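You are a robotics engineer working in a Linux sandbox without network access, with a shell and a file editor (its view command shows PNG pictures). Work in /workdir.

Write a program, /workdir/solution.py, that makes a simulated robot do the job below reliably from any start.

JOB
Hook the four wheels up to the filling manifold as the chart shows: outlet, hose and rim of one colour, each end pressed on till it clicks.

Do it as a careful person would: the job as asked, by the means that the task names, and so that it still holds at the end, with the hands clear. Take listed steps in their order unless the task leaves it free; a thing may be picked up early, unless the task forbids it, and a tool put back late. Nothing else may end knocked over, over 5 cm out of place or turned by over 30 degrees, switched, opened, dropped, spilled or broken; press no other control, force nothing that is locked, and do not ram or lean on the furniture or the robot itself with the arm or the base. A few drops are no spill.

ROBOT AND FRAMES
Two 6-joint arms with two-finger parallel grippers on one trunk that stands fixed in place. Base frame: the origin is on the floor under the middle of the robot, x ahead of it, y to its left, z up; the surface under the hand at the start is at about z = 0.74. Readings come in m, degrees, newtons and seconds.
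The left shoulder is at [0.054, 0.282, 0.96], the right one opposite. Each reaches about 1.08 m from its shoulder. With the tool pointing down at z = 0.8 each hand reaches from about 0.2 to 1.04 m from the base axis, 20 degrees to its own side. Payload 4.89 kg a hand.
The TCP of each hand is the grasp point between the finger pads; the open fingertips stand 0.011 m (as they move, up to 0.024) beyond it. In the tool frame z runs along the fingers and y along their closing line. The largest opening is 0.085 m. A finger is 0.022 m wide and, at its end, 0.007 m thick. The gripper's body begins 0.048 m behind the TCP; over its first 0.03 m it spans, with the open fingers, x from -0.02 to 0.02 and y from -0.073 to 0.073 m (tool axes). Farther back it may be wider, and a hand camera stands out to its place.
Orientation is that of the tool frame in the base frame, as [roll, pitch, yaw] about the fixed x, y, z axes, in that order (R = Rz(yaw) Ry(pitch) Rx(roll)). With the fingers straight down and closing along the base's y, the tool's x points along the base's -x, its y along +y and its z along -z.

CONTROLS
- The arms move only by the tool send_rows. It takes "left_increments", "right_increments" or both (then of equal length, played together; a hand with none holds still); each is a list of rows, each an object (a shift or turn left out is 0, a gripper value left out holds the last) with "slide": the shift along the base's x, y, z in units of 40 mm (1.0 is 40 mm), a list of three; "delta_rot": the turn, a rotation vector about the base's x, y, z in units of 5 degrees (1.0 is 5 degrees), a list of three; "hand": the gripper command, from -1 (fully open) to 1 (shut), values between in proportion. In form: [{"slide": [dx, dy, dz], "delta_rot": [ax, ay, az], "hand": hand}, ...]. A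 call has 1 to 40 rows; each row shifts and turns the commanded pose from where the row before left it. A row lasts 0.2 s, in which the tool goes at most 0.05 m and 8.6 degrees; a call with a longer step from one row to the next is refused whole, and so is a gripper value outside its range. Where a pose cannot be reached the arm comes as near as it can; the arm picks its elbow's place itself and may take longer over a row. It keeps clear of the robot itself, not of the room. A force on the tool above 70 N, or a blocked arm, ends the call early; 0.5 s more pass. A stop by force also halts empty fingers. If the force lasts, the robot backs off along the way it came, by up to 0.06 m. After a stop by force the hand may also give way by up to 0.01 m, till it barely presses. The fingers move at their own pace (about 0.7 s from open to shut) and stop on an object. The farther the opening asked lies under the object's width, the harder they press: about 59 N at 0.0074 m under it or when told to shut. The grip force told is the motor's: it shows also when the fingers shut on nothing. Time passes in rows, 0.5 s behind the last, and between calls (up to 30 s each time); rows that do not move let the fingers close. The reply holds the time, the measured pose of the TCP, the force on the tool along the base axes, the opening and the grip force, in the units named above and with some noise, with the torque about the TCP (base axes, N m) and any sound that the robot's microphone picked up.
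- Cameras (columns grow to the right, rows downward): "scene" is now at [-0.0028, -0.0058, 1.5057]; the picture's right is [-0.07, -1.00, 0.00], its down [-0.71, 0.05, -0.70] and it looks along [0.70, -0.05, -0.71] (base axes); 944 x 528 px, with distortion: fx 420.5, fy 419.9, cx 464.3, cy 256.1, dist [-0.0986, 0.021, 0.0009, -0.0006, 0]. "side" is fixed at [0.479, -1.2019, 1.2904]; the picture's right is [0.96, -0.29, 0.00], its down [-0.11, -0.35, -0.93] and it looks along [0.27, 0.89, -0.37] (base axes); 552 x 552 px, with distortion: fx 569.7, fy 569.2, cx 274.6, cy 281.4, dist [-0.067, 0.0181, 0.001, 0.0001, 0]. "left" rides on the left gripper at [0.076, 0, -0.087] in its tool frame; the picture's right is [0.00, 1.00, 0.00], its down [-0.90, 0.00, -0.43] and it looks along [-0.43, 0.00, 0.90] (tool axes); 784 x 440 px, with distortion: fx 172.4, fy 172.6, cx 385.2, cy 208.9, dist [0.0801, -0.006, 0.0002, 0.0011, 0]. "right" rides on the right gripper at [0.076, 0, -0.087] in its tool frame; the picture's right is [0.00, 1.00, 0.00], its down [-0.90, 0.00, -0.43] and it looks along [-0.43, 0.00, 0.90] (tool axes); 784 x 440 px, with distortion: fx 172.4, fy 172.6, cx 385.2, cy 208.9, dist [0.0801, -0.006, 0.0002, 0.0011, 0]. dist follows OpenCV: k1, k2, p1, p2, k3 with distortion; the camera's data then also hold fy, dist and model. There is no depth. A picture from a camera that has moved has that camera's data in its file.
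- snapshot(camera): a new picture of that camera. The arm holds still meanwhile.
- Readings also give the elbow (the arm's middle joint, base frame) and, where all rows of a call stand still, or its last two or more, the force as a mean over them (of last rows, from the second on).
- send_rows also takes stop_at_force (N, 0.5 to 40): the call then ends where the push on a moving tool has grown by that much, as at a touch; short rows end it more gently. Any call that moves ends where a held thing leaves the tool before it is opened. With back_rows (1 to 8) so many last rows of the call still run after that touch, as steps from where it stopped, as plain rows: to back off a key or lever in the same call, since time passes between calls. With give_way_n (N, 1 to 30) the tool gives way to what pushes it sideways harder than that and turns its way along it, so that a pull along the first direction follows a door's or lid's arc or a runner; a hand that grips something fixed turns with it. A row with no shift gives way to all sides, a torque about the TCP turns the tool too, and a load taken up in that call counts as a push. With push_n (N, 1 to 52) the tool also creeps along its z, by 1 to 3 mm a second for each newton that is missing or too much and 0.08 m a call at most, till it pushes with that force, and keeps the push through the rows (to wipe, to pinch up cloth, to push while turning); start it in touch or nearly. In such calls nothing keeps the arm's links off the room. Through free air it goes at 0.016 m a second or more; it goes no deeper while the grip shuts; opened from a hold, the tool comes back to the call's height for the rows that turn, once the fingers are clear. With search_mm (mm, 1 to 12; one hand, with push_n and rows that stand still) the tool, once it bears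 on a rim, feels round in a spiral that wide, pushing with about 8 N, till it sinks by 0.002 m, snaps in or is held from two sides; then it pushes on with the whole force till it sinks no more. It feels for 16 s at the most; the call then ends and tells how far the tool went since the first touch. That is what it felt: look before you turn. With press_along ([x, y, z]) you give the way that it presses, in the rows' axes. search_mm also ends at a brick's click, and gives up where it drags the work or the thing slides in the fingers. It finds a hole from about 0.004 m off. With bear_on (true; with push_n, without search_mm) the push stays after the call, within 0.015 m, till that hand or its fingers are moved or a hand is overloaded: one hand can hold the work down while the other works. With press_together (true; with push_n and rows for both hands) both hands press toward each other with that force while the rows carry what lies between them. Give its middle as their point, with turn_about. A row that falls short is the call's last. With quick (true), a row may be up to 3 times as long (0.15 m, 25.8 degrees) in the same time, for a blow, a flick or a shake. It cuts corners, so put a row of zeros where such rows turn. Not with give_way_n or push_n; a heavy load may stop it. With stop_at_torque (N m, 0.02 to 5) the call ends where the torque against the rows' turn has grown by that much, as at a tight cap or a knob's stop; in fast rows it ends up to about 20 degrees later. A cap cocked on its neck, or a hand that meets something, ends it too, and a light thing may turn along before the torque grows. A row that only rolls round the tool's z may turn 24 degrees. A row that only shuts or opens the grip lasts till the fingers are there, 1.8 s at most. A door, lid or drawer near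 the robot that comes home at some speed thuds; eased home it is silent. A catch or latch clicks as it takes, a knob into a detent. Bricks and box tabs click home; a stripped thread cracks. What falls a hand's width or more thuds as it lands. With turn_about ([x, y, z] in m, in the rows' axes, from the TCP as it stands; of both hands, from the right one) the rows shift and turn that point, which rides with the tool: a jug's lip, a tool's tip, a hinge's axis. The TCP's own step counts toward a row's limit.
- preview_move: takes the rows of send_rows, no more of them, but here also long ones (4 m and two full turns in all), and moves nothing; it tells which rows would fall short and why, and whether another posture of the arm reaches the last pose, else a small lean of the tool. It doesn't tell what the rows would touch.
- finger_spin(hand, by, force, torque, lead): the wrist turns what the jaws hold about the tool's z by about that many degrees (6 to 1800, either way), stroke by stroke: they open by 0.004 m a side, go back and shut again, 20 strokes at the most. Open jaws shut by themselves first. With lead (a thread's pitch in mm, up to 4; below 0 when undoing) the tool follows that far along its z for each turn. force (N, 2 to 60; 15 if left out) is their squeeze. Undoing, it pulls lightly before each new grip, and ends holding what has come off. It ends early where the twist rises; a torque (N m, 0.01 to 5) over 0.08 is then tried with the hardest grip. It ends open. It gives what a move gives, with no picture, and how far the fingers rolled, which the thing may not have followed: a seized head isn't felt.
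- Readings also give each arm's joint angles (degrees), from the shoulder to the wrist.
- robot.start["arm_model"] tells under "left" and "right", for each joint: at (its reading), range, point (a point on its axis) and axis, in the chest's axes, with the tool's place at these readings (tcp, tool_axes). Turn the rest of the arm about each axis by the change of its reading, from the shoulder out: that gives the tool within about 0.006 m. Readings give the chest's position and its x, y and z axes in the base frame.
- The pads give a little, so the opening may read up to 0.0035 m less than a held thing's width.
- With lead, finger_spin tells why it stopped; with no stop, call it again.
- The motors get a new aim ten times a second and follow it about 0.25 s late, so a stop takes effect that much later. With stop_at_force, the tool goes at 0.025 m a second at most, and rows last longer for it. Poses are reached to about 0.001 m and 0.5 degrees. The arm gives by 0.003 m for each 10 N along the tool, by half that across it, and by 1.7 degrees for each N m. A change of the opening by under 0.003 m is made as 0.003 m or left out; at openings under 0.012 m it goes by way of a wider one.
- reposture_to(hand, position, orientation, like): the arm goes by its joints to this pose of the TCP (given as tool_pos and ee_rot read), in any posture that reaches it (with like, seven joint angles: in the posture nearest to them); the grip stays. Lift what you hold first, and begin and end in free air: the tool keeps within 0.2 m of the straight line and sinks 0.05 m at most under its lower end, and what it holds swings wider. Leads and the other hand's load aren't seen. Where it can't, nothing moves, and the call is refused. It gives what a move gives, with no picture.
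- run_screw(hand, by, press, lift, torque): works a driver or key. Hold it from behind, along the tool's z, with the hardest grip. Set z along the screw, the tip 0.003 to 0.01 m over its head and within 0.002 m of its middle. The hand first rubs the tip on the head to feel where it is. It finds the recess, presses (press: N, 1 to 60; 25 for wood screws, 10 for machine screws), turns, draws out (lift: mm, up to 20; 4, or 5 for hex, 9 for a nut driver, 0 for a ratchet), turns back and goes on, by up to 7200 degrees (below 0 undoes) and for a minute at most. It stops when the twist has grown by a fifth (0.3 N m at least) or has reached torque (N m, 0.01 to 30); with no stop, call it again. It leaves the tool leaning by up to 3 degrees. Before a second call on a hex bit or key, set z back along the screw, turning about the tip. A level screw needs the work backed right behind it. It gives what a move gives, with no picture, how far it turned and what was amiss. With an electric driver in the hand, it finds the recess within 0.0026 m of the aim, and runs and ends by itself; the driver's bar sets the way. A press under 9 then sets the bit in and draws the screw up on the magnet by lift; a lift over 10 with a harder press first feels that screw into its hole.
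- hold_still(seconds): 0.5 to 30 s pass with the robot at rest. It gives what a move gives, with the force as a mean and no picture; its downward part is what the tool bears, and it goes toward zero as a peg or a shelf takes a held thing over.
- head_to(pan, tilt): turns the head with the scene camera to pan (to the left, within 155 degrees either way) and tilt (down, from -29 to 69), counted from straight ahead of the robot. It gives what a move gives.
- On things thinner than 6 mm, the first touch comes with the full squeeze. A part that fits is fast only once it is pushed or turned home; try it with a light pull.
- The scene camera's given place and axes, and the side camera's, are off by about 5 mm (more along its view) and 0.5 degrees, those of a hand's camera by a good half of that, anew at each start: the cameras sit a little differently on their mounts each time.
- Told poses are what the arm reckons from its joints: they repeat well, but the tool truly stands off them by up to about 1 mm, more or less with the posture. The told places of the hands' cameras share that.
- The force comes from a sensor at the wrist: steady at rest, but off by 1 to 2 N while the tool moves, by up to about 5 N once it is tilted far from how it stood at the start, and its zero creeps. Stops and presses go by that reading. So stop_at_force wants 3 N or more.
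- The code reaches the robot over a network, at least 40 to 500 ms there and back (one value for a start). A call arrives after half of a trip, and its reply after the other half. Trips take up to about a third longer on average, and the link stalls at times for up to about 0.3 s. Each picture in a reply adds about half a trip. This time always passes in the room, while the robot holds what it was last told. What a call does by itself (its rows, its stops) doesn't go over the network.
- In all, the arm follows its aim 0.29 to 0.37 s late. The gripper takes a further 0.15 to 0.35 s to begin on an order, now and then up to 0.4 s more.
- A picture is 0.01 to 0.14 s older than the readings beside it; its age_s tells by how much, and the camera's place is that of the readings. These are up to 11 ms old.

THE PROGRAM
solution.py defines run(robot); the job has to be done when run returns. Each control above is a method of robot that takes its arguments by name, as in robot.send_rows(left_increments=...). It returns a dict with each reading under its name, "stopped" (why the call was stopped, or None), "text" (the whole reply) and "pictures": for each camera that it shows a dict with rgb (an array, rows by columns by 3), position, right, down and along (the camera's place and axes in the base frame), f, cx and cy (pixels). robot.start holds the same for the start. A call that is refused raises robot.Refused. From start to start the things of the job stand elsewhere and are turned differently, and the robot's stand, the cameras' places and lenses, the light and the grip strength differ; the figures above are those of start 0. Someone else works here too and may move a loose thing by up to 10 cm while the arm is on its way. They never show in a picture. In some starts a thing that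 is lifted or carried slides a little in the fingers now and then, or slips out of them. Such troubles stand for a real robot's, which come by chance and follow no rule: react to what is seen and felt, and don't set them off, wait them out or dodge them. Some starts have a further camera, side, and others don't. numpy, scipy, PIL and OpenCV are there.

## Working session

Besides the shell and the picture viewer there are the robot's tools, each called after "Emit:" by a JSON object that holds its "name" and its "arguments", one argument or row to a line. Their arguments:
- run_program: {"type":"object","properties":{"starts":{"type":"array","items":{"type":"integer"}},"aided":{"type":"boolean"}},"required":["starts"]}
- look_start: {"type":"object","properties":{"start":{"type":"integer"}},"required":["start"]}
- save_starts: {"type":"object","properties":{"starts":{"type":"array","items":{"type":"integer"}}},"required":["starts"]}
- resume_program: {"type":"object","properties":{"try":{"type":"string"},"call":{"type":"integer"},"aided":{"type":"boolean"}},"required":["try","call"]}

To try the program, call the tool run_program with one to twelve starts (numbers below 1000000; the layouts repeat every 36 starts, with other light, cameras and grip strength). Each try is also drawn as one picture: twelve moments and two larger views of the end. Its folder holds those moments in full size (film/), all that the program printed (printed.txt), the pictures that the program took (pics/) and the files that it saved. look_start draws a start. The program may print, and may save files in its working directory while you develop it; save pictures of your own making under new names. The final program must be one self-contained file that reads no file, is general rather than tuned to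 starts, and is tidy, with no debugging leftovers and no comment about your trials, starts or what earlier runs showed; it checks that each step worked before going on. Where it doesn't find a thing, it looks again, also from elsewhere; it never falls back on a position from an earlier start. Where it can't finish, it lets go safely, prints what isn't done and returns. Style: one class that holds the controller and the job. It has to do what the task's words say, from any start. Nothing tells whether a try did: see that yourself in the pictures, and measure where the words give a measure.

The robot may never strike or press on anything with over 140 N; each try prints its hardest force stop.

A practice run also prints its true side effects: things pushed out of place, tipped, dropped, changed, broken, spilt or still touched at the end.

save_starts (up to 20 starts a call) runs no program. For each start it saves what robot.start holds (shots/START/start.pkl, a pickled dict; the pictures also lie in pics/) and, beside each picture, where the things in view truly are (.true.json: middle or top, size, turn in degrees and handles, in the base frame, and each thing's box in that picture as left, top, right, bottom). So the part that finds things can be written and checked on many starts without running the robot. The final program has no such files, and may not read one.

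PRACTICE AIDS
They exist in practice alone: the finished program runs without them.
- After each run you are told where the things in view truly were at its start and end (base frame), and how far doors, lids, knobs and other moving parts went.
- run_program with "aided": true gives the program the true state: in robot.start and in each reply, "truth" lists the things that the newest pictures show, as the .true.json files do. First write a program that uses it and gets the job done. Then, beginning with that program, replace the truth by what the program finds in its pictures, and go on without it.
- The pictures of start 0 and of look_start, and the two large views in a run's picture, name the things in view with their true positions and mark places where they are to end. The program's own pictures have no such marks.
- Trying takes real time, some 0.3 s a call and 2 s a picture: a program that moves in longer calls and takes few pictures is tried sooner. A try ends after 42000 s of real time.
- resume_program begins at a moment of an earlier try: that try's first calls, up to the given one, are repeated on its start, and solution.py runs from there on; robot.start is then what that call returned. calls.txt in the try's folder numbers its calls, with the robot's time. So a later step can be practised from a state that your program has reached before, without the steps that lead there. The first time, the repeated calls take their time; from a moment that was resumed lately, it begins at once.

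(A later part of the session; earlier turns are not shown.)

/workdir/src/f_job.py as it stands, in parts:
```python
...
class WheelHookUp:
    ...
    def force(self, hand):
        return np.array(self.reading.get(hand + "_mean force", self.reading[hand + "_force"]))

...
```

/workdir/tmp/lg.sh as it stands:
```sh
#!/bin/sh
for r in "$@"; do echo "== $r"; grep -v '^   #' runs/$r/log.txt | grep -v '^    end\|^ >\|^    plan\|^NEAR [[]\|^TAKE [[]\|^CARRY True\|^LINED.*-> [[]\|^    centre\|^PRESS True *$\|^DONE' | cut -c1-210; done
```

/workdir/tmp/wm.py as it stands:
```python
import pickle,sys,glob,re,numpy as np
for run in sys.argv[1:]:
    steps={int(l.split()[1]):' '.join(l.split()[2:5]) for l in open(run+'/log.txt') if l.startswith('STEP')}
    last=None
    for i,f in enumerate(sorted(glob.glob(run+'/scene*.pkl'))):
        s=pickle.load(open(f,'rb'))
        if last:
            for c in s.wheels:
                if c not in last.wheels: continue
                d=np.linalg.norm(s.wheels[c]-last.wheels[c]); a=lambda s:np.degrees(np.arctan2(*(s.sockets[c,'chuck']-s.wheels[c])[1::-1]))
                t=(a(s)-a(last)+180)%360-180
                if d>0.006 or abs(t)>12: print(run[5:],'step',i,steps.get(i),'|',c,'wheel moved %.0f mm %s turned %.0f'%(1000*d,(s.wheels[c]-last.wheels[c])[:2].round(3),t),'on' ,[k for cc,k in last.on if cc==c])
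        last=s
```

Emit:
{"name": "run_program", "arguments": {
  "starts": [86,114,120,132,103,102,98,123,89,85,37,41]
}}

```text
start 86: the program ran to its end; ended at 1679 s after 513 calls; force stops 0; side effects: none; picture: runs/029_start86/film.png
truly, at the start (base frame, m): red filling hose middle [0.682, 0.204, 0.744]; red hose plug middle [0.688, 0.453, 0.749], turned -174.0 degrees; red valve chuck middle [0.679, -0.037, 0.749], turned -178.0 degrees; green filling hose middle [0.732, -0.034, 0.744]; green hose plug middle [0.73, 0.215, 0.749], turned -172.0 degrees; green valve chuck middle [0.736, -0.276, 0.749], turned -175.0 degrees; yellow filling hose middle [0.757, 0.33, 0.745]; yellow hose plug middle [0.743, 0.508, 0.749], turned -169.0 degrees; yellow valve chuck middle [0.766, 0.159, 0.749], turned -172.0 degrees; blue filling hose middle [0.785, -0.133, 0.745]; blue hose plug middle [0.786, 0.046, 0.749], turned -172.0 degrees; blue valve chuck middle [0.781, -0.304, 0.749], turned -175.0 degrees; red-rimmed wheel middle [0.905, 0.365, 0.779], turned -90.0 degrees; green-rimmed wheel middle [0.9, -0.172, 0.779], turned -87.0 degrees
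truly, at the end (base frame, m): red filling hose middle [0.868, 0.249, 0.947]; red hose plug middle [0.85, 0.175, 0.822], turned 10.0 degrees; red valve chuck middle [0.868, 0.365, 0.83], turned 81.0 degrees; green filling hose middle [0.871, -0.062, 0.947]; green hose plug middle [0.85, 0.025, 0.822], turned 81.0 degrees; green valve chuck middle [0.865, -0.174, 0.83], turned -170.0 degrees; yellow filling hose middle [0.9, 0.18, 0.915]; yellow hose plug middle [0.85, 0.125, 0.822], turned 70.0 degrees; yellow valve chuck middle [0.957, 0.199, 0.83], turned 10.0 degrees; blue filling hose middle [0.922, 0.039, 0.916]; blue hose plug middle [0.85, 0.075, 0.822], turned 80.0 degrees; blue valve chuck middle [0.971, 0.002, 0.83], turned 160.0 degrees

start 114: the program ran to its end; ended at 1345 s after 433 calls; force stops 0; side effects: none; picture: runs/029_start114/film.png
truly, at the start (base frame, m): red filling hose middle [0.84, 0.032, 0.789]; red hose plug middle [0.688, 0.171, 0.749], turned -160.0 degrees; green filling hose middle [0.658, -0.173, 0.744]; green hose plug middle [0.688, 0.074, 0.749], turned -175.0 degrees; green valve chuck middle [0.632, -0.412, 0.749], turned -178.0 degrees; yellow filling hose middle [0.731, 0.162, 0.745]; yellow hose plug middle [0.738, 0.341, 0.749], turned -178.0 degrees; yellow valve chuck middle [0.719, -0.009, 0.749], turned 176.0 degrees; blue filling hose middle [0.736, -0.284, 0.745]; blue hose plug middle [0.719, -0.106, 0.749], turned -166.0 degrees; blue valve chuck middle [0.75, -0.455, 0.749], turned -169.0 degrees; red-rimmed wheel middle [0.846, 0.227, 0.779], turned -90.0 degrees; green-rimmed wheel middle [0.835, -0.325, 0.779], turned -89.0 degrees
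truly, at the end (base frame, m): red filling hose middle [0.848, 0.139, 0.937]; red hose plug middle [0.8, 0.025, 0.822], turned 4.0 degrees; red valve chuck middle [0.805, 0.227, 0.83], turned 135.0 degrees; green filling hose middle [0.796, -0.22, 0.951]; green hose plug middle [0.8, -0.125, 0.822], turned -56.0 degrees; green valve chuck middle [0.799, -0.326, 0.83], turned -70.0 degrees; yellow filling hose middle [0.889, -0.003, 0.901]; yellow hose plug middle [0.8, -0.025, 0.822], turned 19.0 degrees; yellow valve chuck middle [0.902, 0.043, 0.83], turned -70.0 degrees; blue filling hose middle [0.86, -0.09, 0.916]; blue hose plug middle [0.8, -0.075, 0.822], turned -46.0 degrees; blue valve chuck middle [0.905, -0.144, 0.831], turned -90.0 degrees

start 120: the program ran to its end; ended at 2680 s after 814 calls; force stops 0; side effects: none; picture: runs/029_start120/film.png
truly, at the start (base frame, m): red filling hose middle [0.806, -0.327, 0.764]; red hose plug middle [0.656, -0.202, 0.755], turned 24.0 degrees; red valve chuck middle [0.877, -0.226, 0.798], turned -153.0 degrees; green filling hose middle [0.676, -0.044, 0.744]; green hose plug middle [0.692, 0.205, 0.749], turned 173.0 degrees; green valve chuck middle [0.648, -0.284, 0.749], turned 138.0 degrees; yellow filling hose middle [0.723, 0.272, 0.745]; yellow hose plug middle [0.707, 0.45, 0.749], turned -168.0 degrees; yellow valve chuck middle [0.734, 0.101, 0.749], turned -172.0 degrees; blue filling hose middle [0.724, -0.157, 0.745]; blue hose plug middle [0.728, 0.022, 0.749], turned -173.0 degrees; blue valve chuck middle [0.717, -0.329, 0.749], turned -179.0 degrees; green-rimmed wheel middle [0.837, -0.268, 0.779], turned -90.0 degrees
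truly, at the end (base frame, m): red filling hose middle [0.852, 0.165, 0.93]; red hose plug middle [0.8, 0.075, 0.822], turned -8.0 degrees; red valve chuck middle [0.811, 0.274, 0.83], turned 30.0 degrees; green filling hose middle [0.806, -0.156, 0.948]; green hose plug middle [0.8, -0.075, 0.822], turned -95.0 degrees; green valve chuck middle [0.802, -0.268, 0.83], turned -70.0 degrees; yellow filling hose middle [0.851, 0.023, 0.916]; yellow hose plug middle [0.8, 0.025, 0.822], turned 179.0 degrees; yellow valve chuck middle [0.892, 0.062, 0.831], turned -97.0 degrees; blue filling hose middle [0.858, -0.035, 0.914]; blue hose plug middle [0.8, -0.025, 0.822], turned -29.0 degrees; blue valve chuck middle [0.892, -0.09, 0.83], turned -147.0 degrees

start 132: the program ran to its end; ended at 1631 s after 495 calls; force stops 0; side effects: none; picture: runs/029_start132/film.png
truly, at the start (base frame, m): red filling hose middle [0.759, 0.185, 0.768]; red hose plug middle [0.675, 0.404, 0.749], turned -171.0 degrees; red valve chuck middle [0.94, 0.054, 0.791], turned 72.0 degrees; green filling hose middle [0.649, -0.134, 0.744]; green hose plug middle [0.692, 0.108, 0.749], turned 171.0 degrees; green valve chuck middle [0.645, -0.373, 0.749], turned -179.0 degrees; yellow filling hose middle [0.715, 0.203, 0.745]; yellow hose plug middle [0.705, 0.382, 0.749], turned -170.0 degrees; yellow valve chuck middle [0.72, 0.032, 0.749], turned -174.0 degrees; blue filling hose middle [0.734, -0.272, 0.745]; blue hose plug middle [0.728, -0.093, 0.749], turned -170.0 degrees; blue valve chuck middle [0.736, -0.443, 0.749], turned -173.0 degrees; green-rimmed wheel middle [0.855, -0.265, 0.779], turned -90.0 degrees; red-rimmed wheel middle [0.855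, 0.265, 0.779], turned -90.0 degrees; blue-rimmed wheel middle [0.948, -0.095, 0.779], turned -90.0 degrees
truly, at the end (base frame, m): red filling hose middle [0.787, 0.17, 0.945]; red hose plug middle [0.8, 0.075, 0.822], turned 72.0 degrees; red valve chuck middle [0.82, 0.265, 0.83], turned 171.0 degrees; green filling hose middle [0.811, -0.163, 0.951]; green hose plug middle [0.8, -0.075, 0.822], turned 0.0 degrees; green valve chuck middle [0.812, -0.263, 0.83], turned -69.0 degrees; yellow filling hose middle [0.85, 0.04, 0.918]; yellow hose plug middle [0.8, 0.025, 0.822], turned 34.0 degrees; yellow valve chuck middle [0.892, 0.086, 0.83], turned 80.0 degrees; blue filling hose middle [0.856, -0.064, 0.919]; blue hose plug middle [0.8, -0.025, 0.822], turned -71.0 degrees; blue valve chuck middle [0.915, -0.094, 0.83], turned 0.0 degrees

start 103: the program ran to its end; ended at 1595 s after 528 calls; force stops 0; side effects: none; picture: runs/029_start103/film.png
truly, at the start (base frame, m): red filling hose middle [0.68, 0.043, 0.746]; red hose plug middle [0.676, 0.288, 0.749], turned -163.0 degrees; red valve chuck middle [0.673, -0.189, 0.749], turned -172.0 degrees; green filling hose middle [0.67, -0.113, 0.744]; green hose plug middle [0.702, 0.124, 0.749], turned -161.0 degrees; green valve chuck middle [0.63, -0.347, 0.749], turned -176.0 degrees; yellow filling hose middle [0.725, 0.192, 0.745]; yellow hose plug middle [0.707, 0.37, 0.749], turned -167.0 degrees; yellow valve chuck middle [0.739, 0.021, 0.749], turned -171.0 degrees; blue filling hose middle [0.739, -0.246, 0.745]; blue hose plug middle [0.724, -0.067, 0.749], turned -167.0 degrees; blue valve chuck middle [0.75, -0.417, 0.749], turned -170.0 degrees; red-rimmed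 wheel middle [0.855, 0.215, 0.779], turned -90.0 degrees; green-rimmed wheel middle [0.862, -0.323, 0.779], turned -88.0 degrees
truly, at the end (base frame, m): red filling hose middle [0.823, 0.088, 0.94]; red hose plug middle [0.8, 0.025, 0.822], turned 69.0 degrees; red valve chuck middle [0.774, 0.155, 0.831], turned -147.0 degrees; green filling hose middle [0.816, -0.215, 0.95]; green hose plug middle [0.8, -0.125, 0.822], turned 1.0 degrees; green valve chuck middle [0.826, -0.324, 0.83], turned -70.0 degrees; yellow filling hose middle [0.853, 0.031, 0.915]; yellow hose plug middle [0.8, -0.025, 0.822], turned 61.0 degrees; yellow valve chuck middle [0.915, 0.048, 0.83], turned 47.0 degrees; blue filling hose middle [0.864, -0.098, 0.917]; blue hose plug middle [0.8, -0.074, 0.822], turned -10.0 degrees; blue valve chuck middle [0.911, -0.139, 0.83], turned -156.0 degrees

start 102: the program ran to its end; ended at 1254 s after 395 calls; force stops 0; side effects: none; picture: runs/029_start102/film.png
truly, at the start (base frame, m): red filling hose middle [0.66, 0.007, 0.744]; red hose plug middle [0.684, 0.255, 0.749], turned 179.0 degrees; red valve chuck middle [0.64, -0.234, 0.749], turned 178.0 degrees; green filling hose middle [0.714, -0.118, 0.756]; green hose plug middle [0.797, 0.109, 0.789], turned 152.0 degrees; green valve chuck middle [0.695, -0.354, 0.749], turned -150.0 degrees; yellow filling hose middle [0.723, 0.268, 0.745]; yellow hose plug middle [0.703, 0.446, 0.749], turned -167.0 degrees; yellow valve chuck middle [0.737, 0.097, 0.749], turned -171.0 degrees; blue filling hose middle [0.748, -0.237, 0.745]; blue hose plug middle [0.725, -0.059, 0.749], turned -163.0 degrees; blue valve chuck middle [0.766, -0.407, 0.749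], turned -168.0 degrees; red-rimmed wheel middle [0.85, 0.27, 0.779], turned -92.0 degrees
truly, at the end (base frame, m): red filling hose middle [0.829, 0.147, 0.943]; red hose plug middle [0.8, 0.075, 0.822], turned 10.0 degrees; red valve chuck middle [0.808, 0.268, 0.831], turned 79.0 degrees; green filling hose middle [0.818, -0.171, 0.951]; green hose plug middle [0.8, -0.075, 0.822], turned -55.0 degrees; green valve chuck middle [0.839, -0.27, 0.83], turned -70.0 degrees; yellow filling hose middle [0.853, 0.034, 0.915]; yellow hose plug middle [0.8, 0.025, 0.822], turned 30.0 degrees; yellow valve chuck middle [0.894, 0.088, 0.83], turned 81.0 degrees; blue filling hose middle [0.866, -0.035, 0.912]; blue hose plug middle [0.8, -0.025, 0.822], turned 9.0 degrees; blue valve chuck middle [0.914, -0.096, 0.831], turned -90.0 degrees

start 98: the program ran to its end; ended at 2077 s after 589 calls; force stops 0; side effects: none; picture: runs/029_start98/film.png
truly, at the start (base frame, m): red filling hose middle [0.674, -0.016, 0.744]; red hose plug middle [0.652, 0.232, 0.749], turned -179.0 degrees; red valve chuck middle [0.71, -0.256, 0.749], turned -175.0 degrees; green filling hose middle [0.911, -0.316, 0.746]; green hose plug middle [1.127, -0.428, 0.749], turned 55.0 degrees; green valve chuck middle [0.678, -0.294, 0.75], turned -170.0 degrees; yellow filling hose middle [0.745, 0.176, 0.745]; yellow hose plug middle [0.762, 0.354, 0.749], turned -178.0 degrees; yellow valve chuck middle [0.726, 0.006, 0.749], turned 178.0 degrees; blue filling hose middle [0.751, -0.267, 0.745]; blue hose plug middle [0.747, -0.088, 0.749], turned -176.0 degrees; blue valve chuck middle [0.748, -0.439, 0.749], turned -177.0 degrees; green-rimmed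 wheel middle [0.868, -0.367, 0.779], turned -90.0 degrees; red-rimmed wheel middle [0.855, 0.165, 0.779], turned -90.0 degrees
truly, at the end (base frame, m): red filling hose middle [0.822, 0.073, 0.95]; red hose plug middle [0.8, -0.025, 0.822], turned 64.0 degrees; red valve chuck middle [0.819, 0.165, 0.83], turned 25.0 degrees; green filling hose middle [0.877, -0.202, 0.844]; green hose plug middle [0.8, -0.175, 0.822], turned -67.0 degrees; green valve chuck middle [0.801, -0.253, 0.835], turned 173.0 degrees; yellow filling hose middle [0.857, -0.021, 0.911]; yellow hose plug middle [0.8, -0.075, 0.822], turned 65.0 degrees; yellow valve chuck middle [0.927, -0.017, 0.83], turned -179.0 degrees; blue filling hose middle [0.877, -0.132, 0.9]; blue hose plug middle [0.8, -0.125, 0.822], turned 154.0 degrees; blue valve chuck middle [0.91, -0.193, 0.83], turned -34.0 degrees

start 123: the program ran to its end; ended at 1337 s after 417 calls; force stops 0; side effects: none; picture: runs/029_start123/film.png
truly, at the start (base frame, m): red filling hose middle [0.664, 0.137, 0.744]; red hose plug middle [0.664, 0.386, 0.749], turned -173.0 degrees; red valve chuck middle [0.666, -0.104, 0.749], turned -176.0 degrees; green filling hose middle [0.761, -0.196, 0.744]; green hose plug middle [0.692, 0.042, 0.749], turned -152.0 degrees; green valve chuck middle [0.808, -0.433, 0.749], turned 160.0 degrees; yellow filling hose middle [0.722, 0.221, 0.745]; yellow hose plug middle [0.705, 0.399, 0.749], turned -168.0 degrees; yellow valve chuck middle [0.734, 0.05, 0.749], turned -171.0 degrees; blue filling hose middle [0.912, -0.428, 0.75]; blue hose plug middle [1.074, -0.5, 0.749], turned 59.0 degrees; blue valve chuck middle [0.745, -0.406, 0.751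], turned -92.0 degrees; red-rimmed wheel middle [0.856, 0.273, 0.779], turned -94.0 degrees; green-rimmed wheel middle [0.855, -0.265, 0.779], turned -90.0 degrees
truly, at the end (base frame, m): red filling hose middle [0.822, 0.159, 0.946]; red hose plug middle [0.801, 0.075, 0.823], turned 0.0 degrees; red valve chuck middle [0.819, 0.282, 0.83], turned 70.0 degrees; green filling hose middle [0.814, -0.163, 0.95]; green hose plug middle [0.801, -0.075, 0.822], turned 55.0 degrees; green valve chuck middle [0.82, -0.265, 0.83], turned -70.0 degrees; yellow filling hose middle [0.858, 0.079, 0.915]; yellow hose plug middle [0.8, 0.025, 0.822], turned 70.0 degrees; yellow valve chuck middle [0.921, 0.101, 0.83], turned 66.0 degrees; blue filling hose middle [0.836, -0.058, 0.912]; blue hose plug middle [0.8, -0.025, 0.822], turned 76.0 degrees; blue valve chuck middle [0.914, -0.098, 0.831], turned -169.0 degrees

start 89: the program ran to its end; ended at 2025 s after 617 calls; force stops 0; side effects: none; picture: runs/029_start89/film.png
truly, at the start (base frame, m): red filling hose middle [0.663, 0.175, 0.744]; red hose plug middle [0.69, 0.423, 0.749], turned -179.0 degrees; red valve chuck middle [0.64, -0.065, 0.749], turned 178.0 degrees; green filling hose middle [0.686, 0.028, 0.744]; green hose plug middle [0.699, 0.277, 0.749], turned -176.0 degrees; green valve chuck middle [0.674, -0.213, 0.749], turned -179.0 degrees; yellow filling hose middle [0.745, 0.311, 0.745]; yellow hose plug middle [0.756, 0.489, 0.749], turned -177.0 degrees; yellow valve chuck middle [0.73, 0.14, 0.749], turned 180.0 degrees; blue filling hose middle [0.726, -0.111, 0.745]; blue hose plug middle [0.719, 0.068, 0.749], turned -169.0 degrees; blue valve chuck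 middle [0.729, -0.282, 0.749], turned -173.0 degrees; red-rimmed wheel middle [0.862, 0.318, 0.779], turned -88.0 degrees; green-rimmed wheel middle [0.855, -0.215, 0.779], turned -90.0 degrees
truly, at the end (base frame, m): red filling hose middle [0.809, 0.223, 0.948]; red hose plug middle [0.8, 0.125, 0.822], turned 145.0 degrees; red valve chuck middle [0.827, 0.316, 0.83], turned -79.0 degrees; green filling hose middle [0.815, -0.058, 0.913]; green hose plug middle [0.8, -0.025, 0.822], turned 44.0 degrees; green valve chuck middle [0.82, -0.215, 0.83], turned -70.0 degrees; yellow filling hose middle [0.865, 0.087, 0.911]; yellow hose plug middle [0.801, 0.075, 0.822], turned -134.0 degrees; yellow valve chuck middle [0.916, 0.149, 0.83], turned -133.0 degrees; blue filling hose middle [0.856, 0.003, 0.92]; blue hose plug middle [0.8, 0.026, 0.822], turned -109.0 degrees; blue valve chuck middle [0.894, -0.034, 0.83], turned -46.0 degrees

start 85: the program ran to its end; ended at 1582 s after 587 calls; force stops 0; side effects: fh yellow hose plug on the floor; fh yellow hose chuck on the floor; picture: runs/029_start85/film.png
truly, at the start (base frame, m): red filling hose middle [0.678, 0.12, 0.744]; red hose plug middle [0.692, 0.369, 0.749], turned -176.0 degrees; red valve chuck middle [0.668, -0.121, 0.749], turned -179.0 degrees; green filling hose middle [0.693, -0.153, 0.744]; green hose plug middle [0.693, 0.096, 0.749], turned -173.0 degrees; green valve chuck middle [0.694, -0.394, 0.749], turned -176.0 degrees; yellow filling hose middle [0.76, 0.266, 0.745]; yellow hose plug middle [0.784, 0.443, 0.749], turned 179.0 degrees; yellow valve chuck middle [0.735, 0.097, 0.749], turned -179.0 degrees; blue filling hose middle [0.734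, -0.18, 0.745]; blue hose plug middle [0.726, -0.002, 0.749], turned -169.0 degrees; blue valve chuck middle [0.737, -0.352, 0.749], turned -173.0 degrees; green-rimmed wheel middle [0.855, -0.265, 0.779], turned -90.0 degrees; red-rimmed wheel middle [0.843, 0.268, 0.78], turned -90.0 degrees; yellow-rimmed wheel middle [0.94, 0.094, 0.779], turned -93.0 degrees; blue-rimmed wheel middle [0.95, -0.098, 0.779], turned -90.0 degrees
truly, at the end (base frame, m): red filling hose middle [0.801, 0.143, 0.952]; red hose plug middle [0.8, 0.075, 0.822], turned 120.0 degrees; red valve chuck middle [0.812, 0.206, 0.83], turned -135.0 degrees; green filling hose middle [0.811, -0.165, 0.951]; green hose plug middle [0.8, -0.075, 0.822], turned 0.0 degrees; green valve chuck middle [0.82, -0.265, 0.83], turned -70.0 degrees; yellow filling hose middle [0.523, -0.44, 0.009]; yellow hose plug middle [0.565, -0.267, 0.009], turned -18.0 degrees; yellow valve chuck middle [0.526, -0.6, 0.009], turned -133.0 degrees; blue filling hose middle [0.855, -0.067, 0.919]; blue hose plug middle [0.8, -0.025, 0.822], turned -110.0 degrees; blue valve chuck middle [0.916, -0.098, 0.83], turned -23.0 degrees
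Not done: these hose ends are not clicked on: yellow plug, yellow chuck

start 37: the program ran to its end; ended at 2196 s after 631 calls; force stops 0; side effects: none; picture: runs/029_start37/film.png
truly, at the start (base frame, m): red filling hose middle [0.643, 0.05, 0.744]; red hose plug middle [0.641, 0.299, 0.749], turned -173.0 degrees; red valve chuck middle [0.648, -0.191, 0.749], turned -176.0 degrees; green filling hose middle [0.669, -0.211, 0.744]; green hose plug middle [0.687, 0.037, 0.749], turned -177.0 degrees; green valve chuck middle [0.652, -0.452, 0.749], turned 180.0 degrees; yellow filling hose middle [0.722, 0.146, 0.745]; yellow hose plug middle [0.697, 0.323, 0.749], turned -165.0 degrees; yellow valve chuck middle [0.742, -0.025, 0.749], turned -169.0 degrees; blue filling hose middle [0.73, -0.311, 0.745]; blue hose plug middle [0.723, -0.132, 0.749], turned -169.0 degrees; blue valve chuck middle [0.732, -0.482, 0.749], turned -173.0 degrees; red-rimmed wheel middle [0.855, 0.165, 0.779], turned -90.0 degrees; green-rimmed wheel middle [0.855, -0.365, 0.779], turned -90.0 degrees
truly, at the end (base frame, m): red filling hose middle [0.766, 0.045, 0.93]; red hose plug middle [0.8, -0.025, 0.822], turned 100.0 degrees; red valve chuck middle [0.816, 0.168, 0.83], turned 80.0 degrees; green filling hose middle [0.81, -0.267, 0.951]; green hose plug middle [0.8, -0.175, 0.822], turned -55.0 degrees; green valve chuck middle [0.82, -0.365, 0.83], turned -70.0 degrees; yellow filling hose middle [0.851, -0.065, 0.917]; yellow hose plug middle [0.8, -0.075, 0.822], turned 77.0 degrees; yellow valve chuck middle [0.9, -0.017, 0.83], turned 46.0 degrees; blue filling hose middle [0.853, -0.166, 0.919]; blue hose plug middle [0.8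, -0.125, 0.822], turned -81.0 degrees; blue valve chuck middle [0.907, -0.198, 0.83], turned -45.0 degrees

start 41: the program ran to its end; ended at 1555 s after 475 calls; force stops 0; side effects: none; picture: runs/029_start41/film.png
truly, at the start (base frame, m): red filling hose middle [0.697, 0.218, 0.744]; red hose plug middle [0.717, 0.466, 0.749], turned -178.0 degrees; red valve chuck middle [0.68, -0.023, 0.749], turned 179.0 degrees; green filling hose middle [0.724, -0.002, 0.744]; green hose plug middle [0.729, 0.247, 0.749], turned -174.0 degrees; green valve chuck middle [0.72, -0.244, 0.749], turned -177.0 degrees; yellow filling hose middle [0.775, 0.324, 0.745]; yellow hose plug middle [0.761, 0.502, 0.749], turned -168.0 degrees; yellow valve chuck middle [0.785, 0.152, 0.749], turned -172.0 degrees; blue filling hose middle [0.821, -0.159, 0.745]; blue hose plug middle [0.766, 0.011, 0.749], turned -154.0 degrees; blue valve chuck middle [0.876, -0.322, 0.749], turned -153.0 degrees; green-rimmed wheel middle [0.906, -0.164, 0.779], turned -91.0 degrees; red-rimmed wheel middle [0.903, 0.371, 0.779], turned -93.0 degrees
truly, at the end (base frame, m): red filling hose middle [0.873, 0.245, 0.944]; red hose plug middle [0.85, 0.175, 0.822], turned -40.0 degrees; red valve chuck middle [0.862, 0.37, 0.831], turned 80.0 degrees; green filling hose middle [0.882, -0.057, 0.948]; green hose plug middle [0.85, 0.025, 0.822], turned 35.0 degrees; green valve chuck middle [0.869, -0.154, 0.831], turned -170.0 degrees; yellow filling hose middle [0.908, 0.178, 0.915]; yellow hose plug middle [0.85, 0.125, 0.822], turned 70.0 degrees; yellow valve chuck middle [0.967, 0.198, 0.83], turned 10.0 degrees; blue filling hose middle [0.92, 0.047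, 0.917]; blue hose plug middle [0.85, 0.075, 0.822], turned -10.0 degrees; blue valve chuck middle [0.976, 0.012, 0.83], turned 147.0 degrees
```

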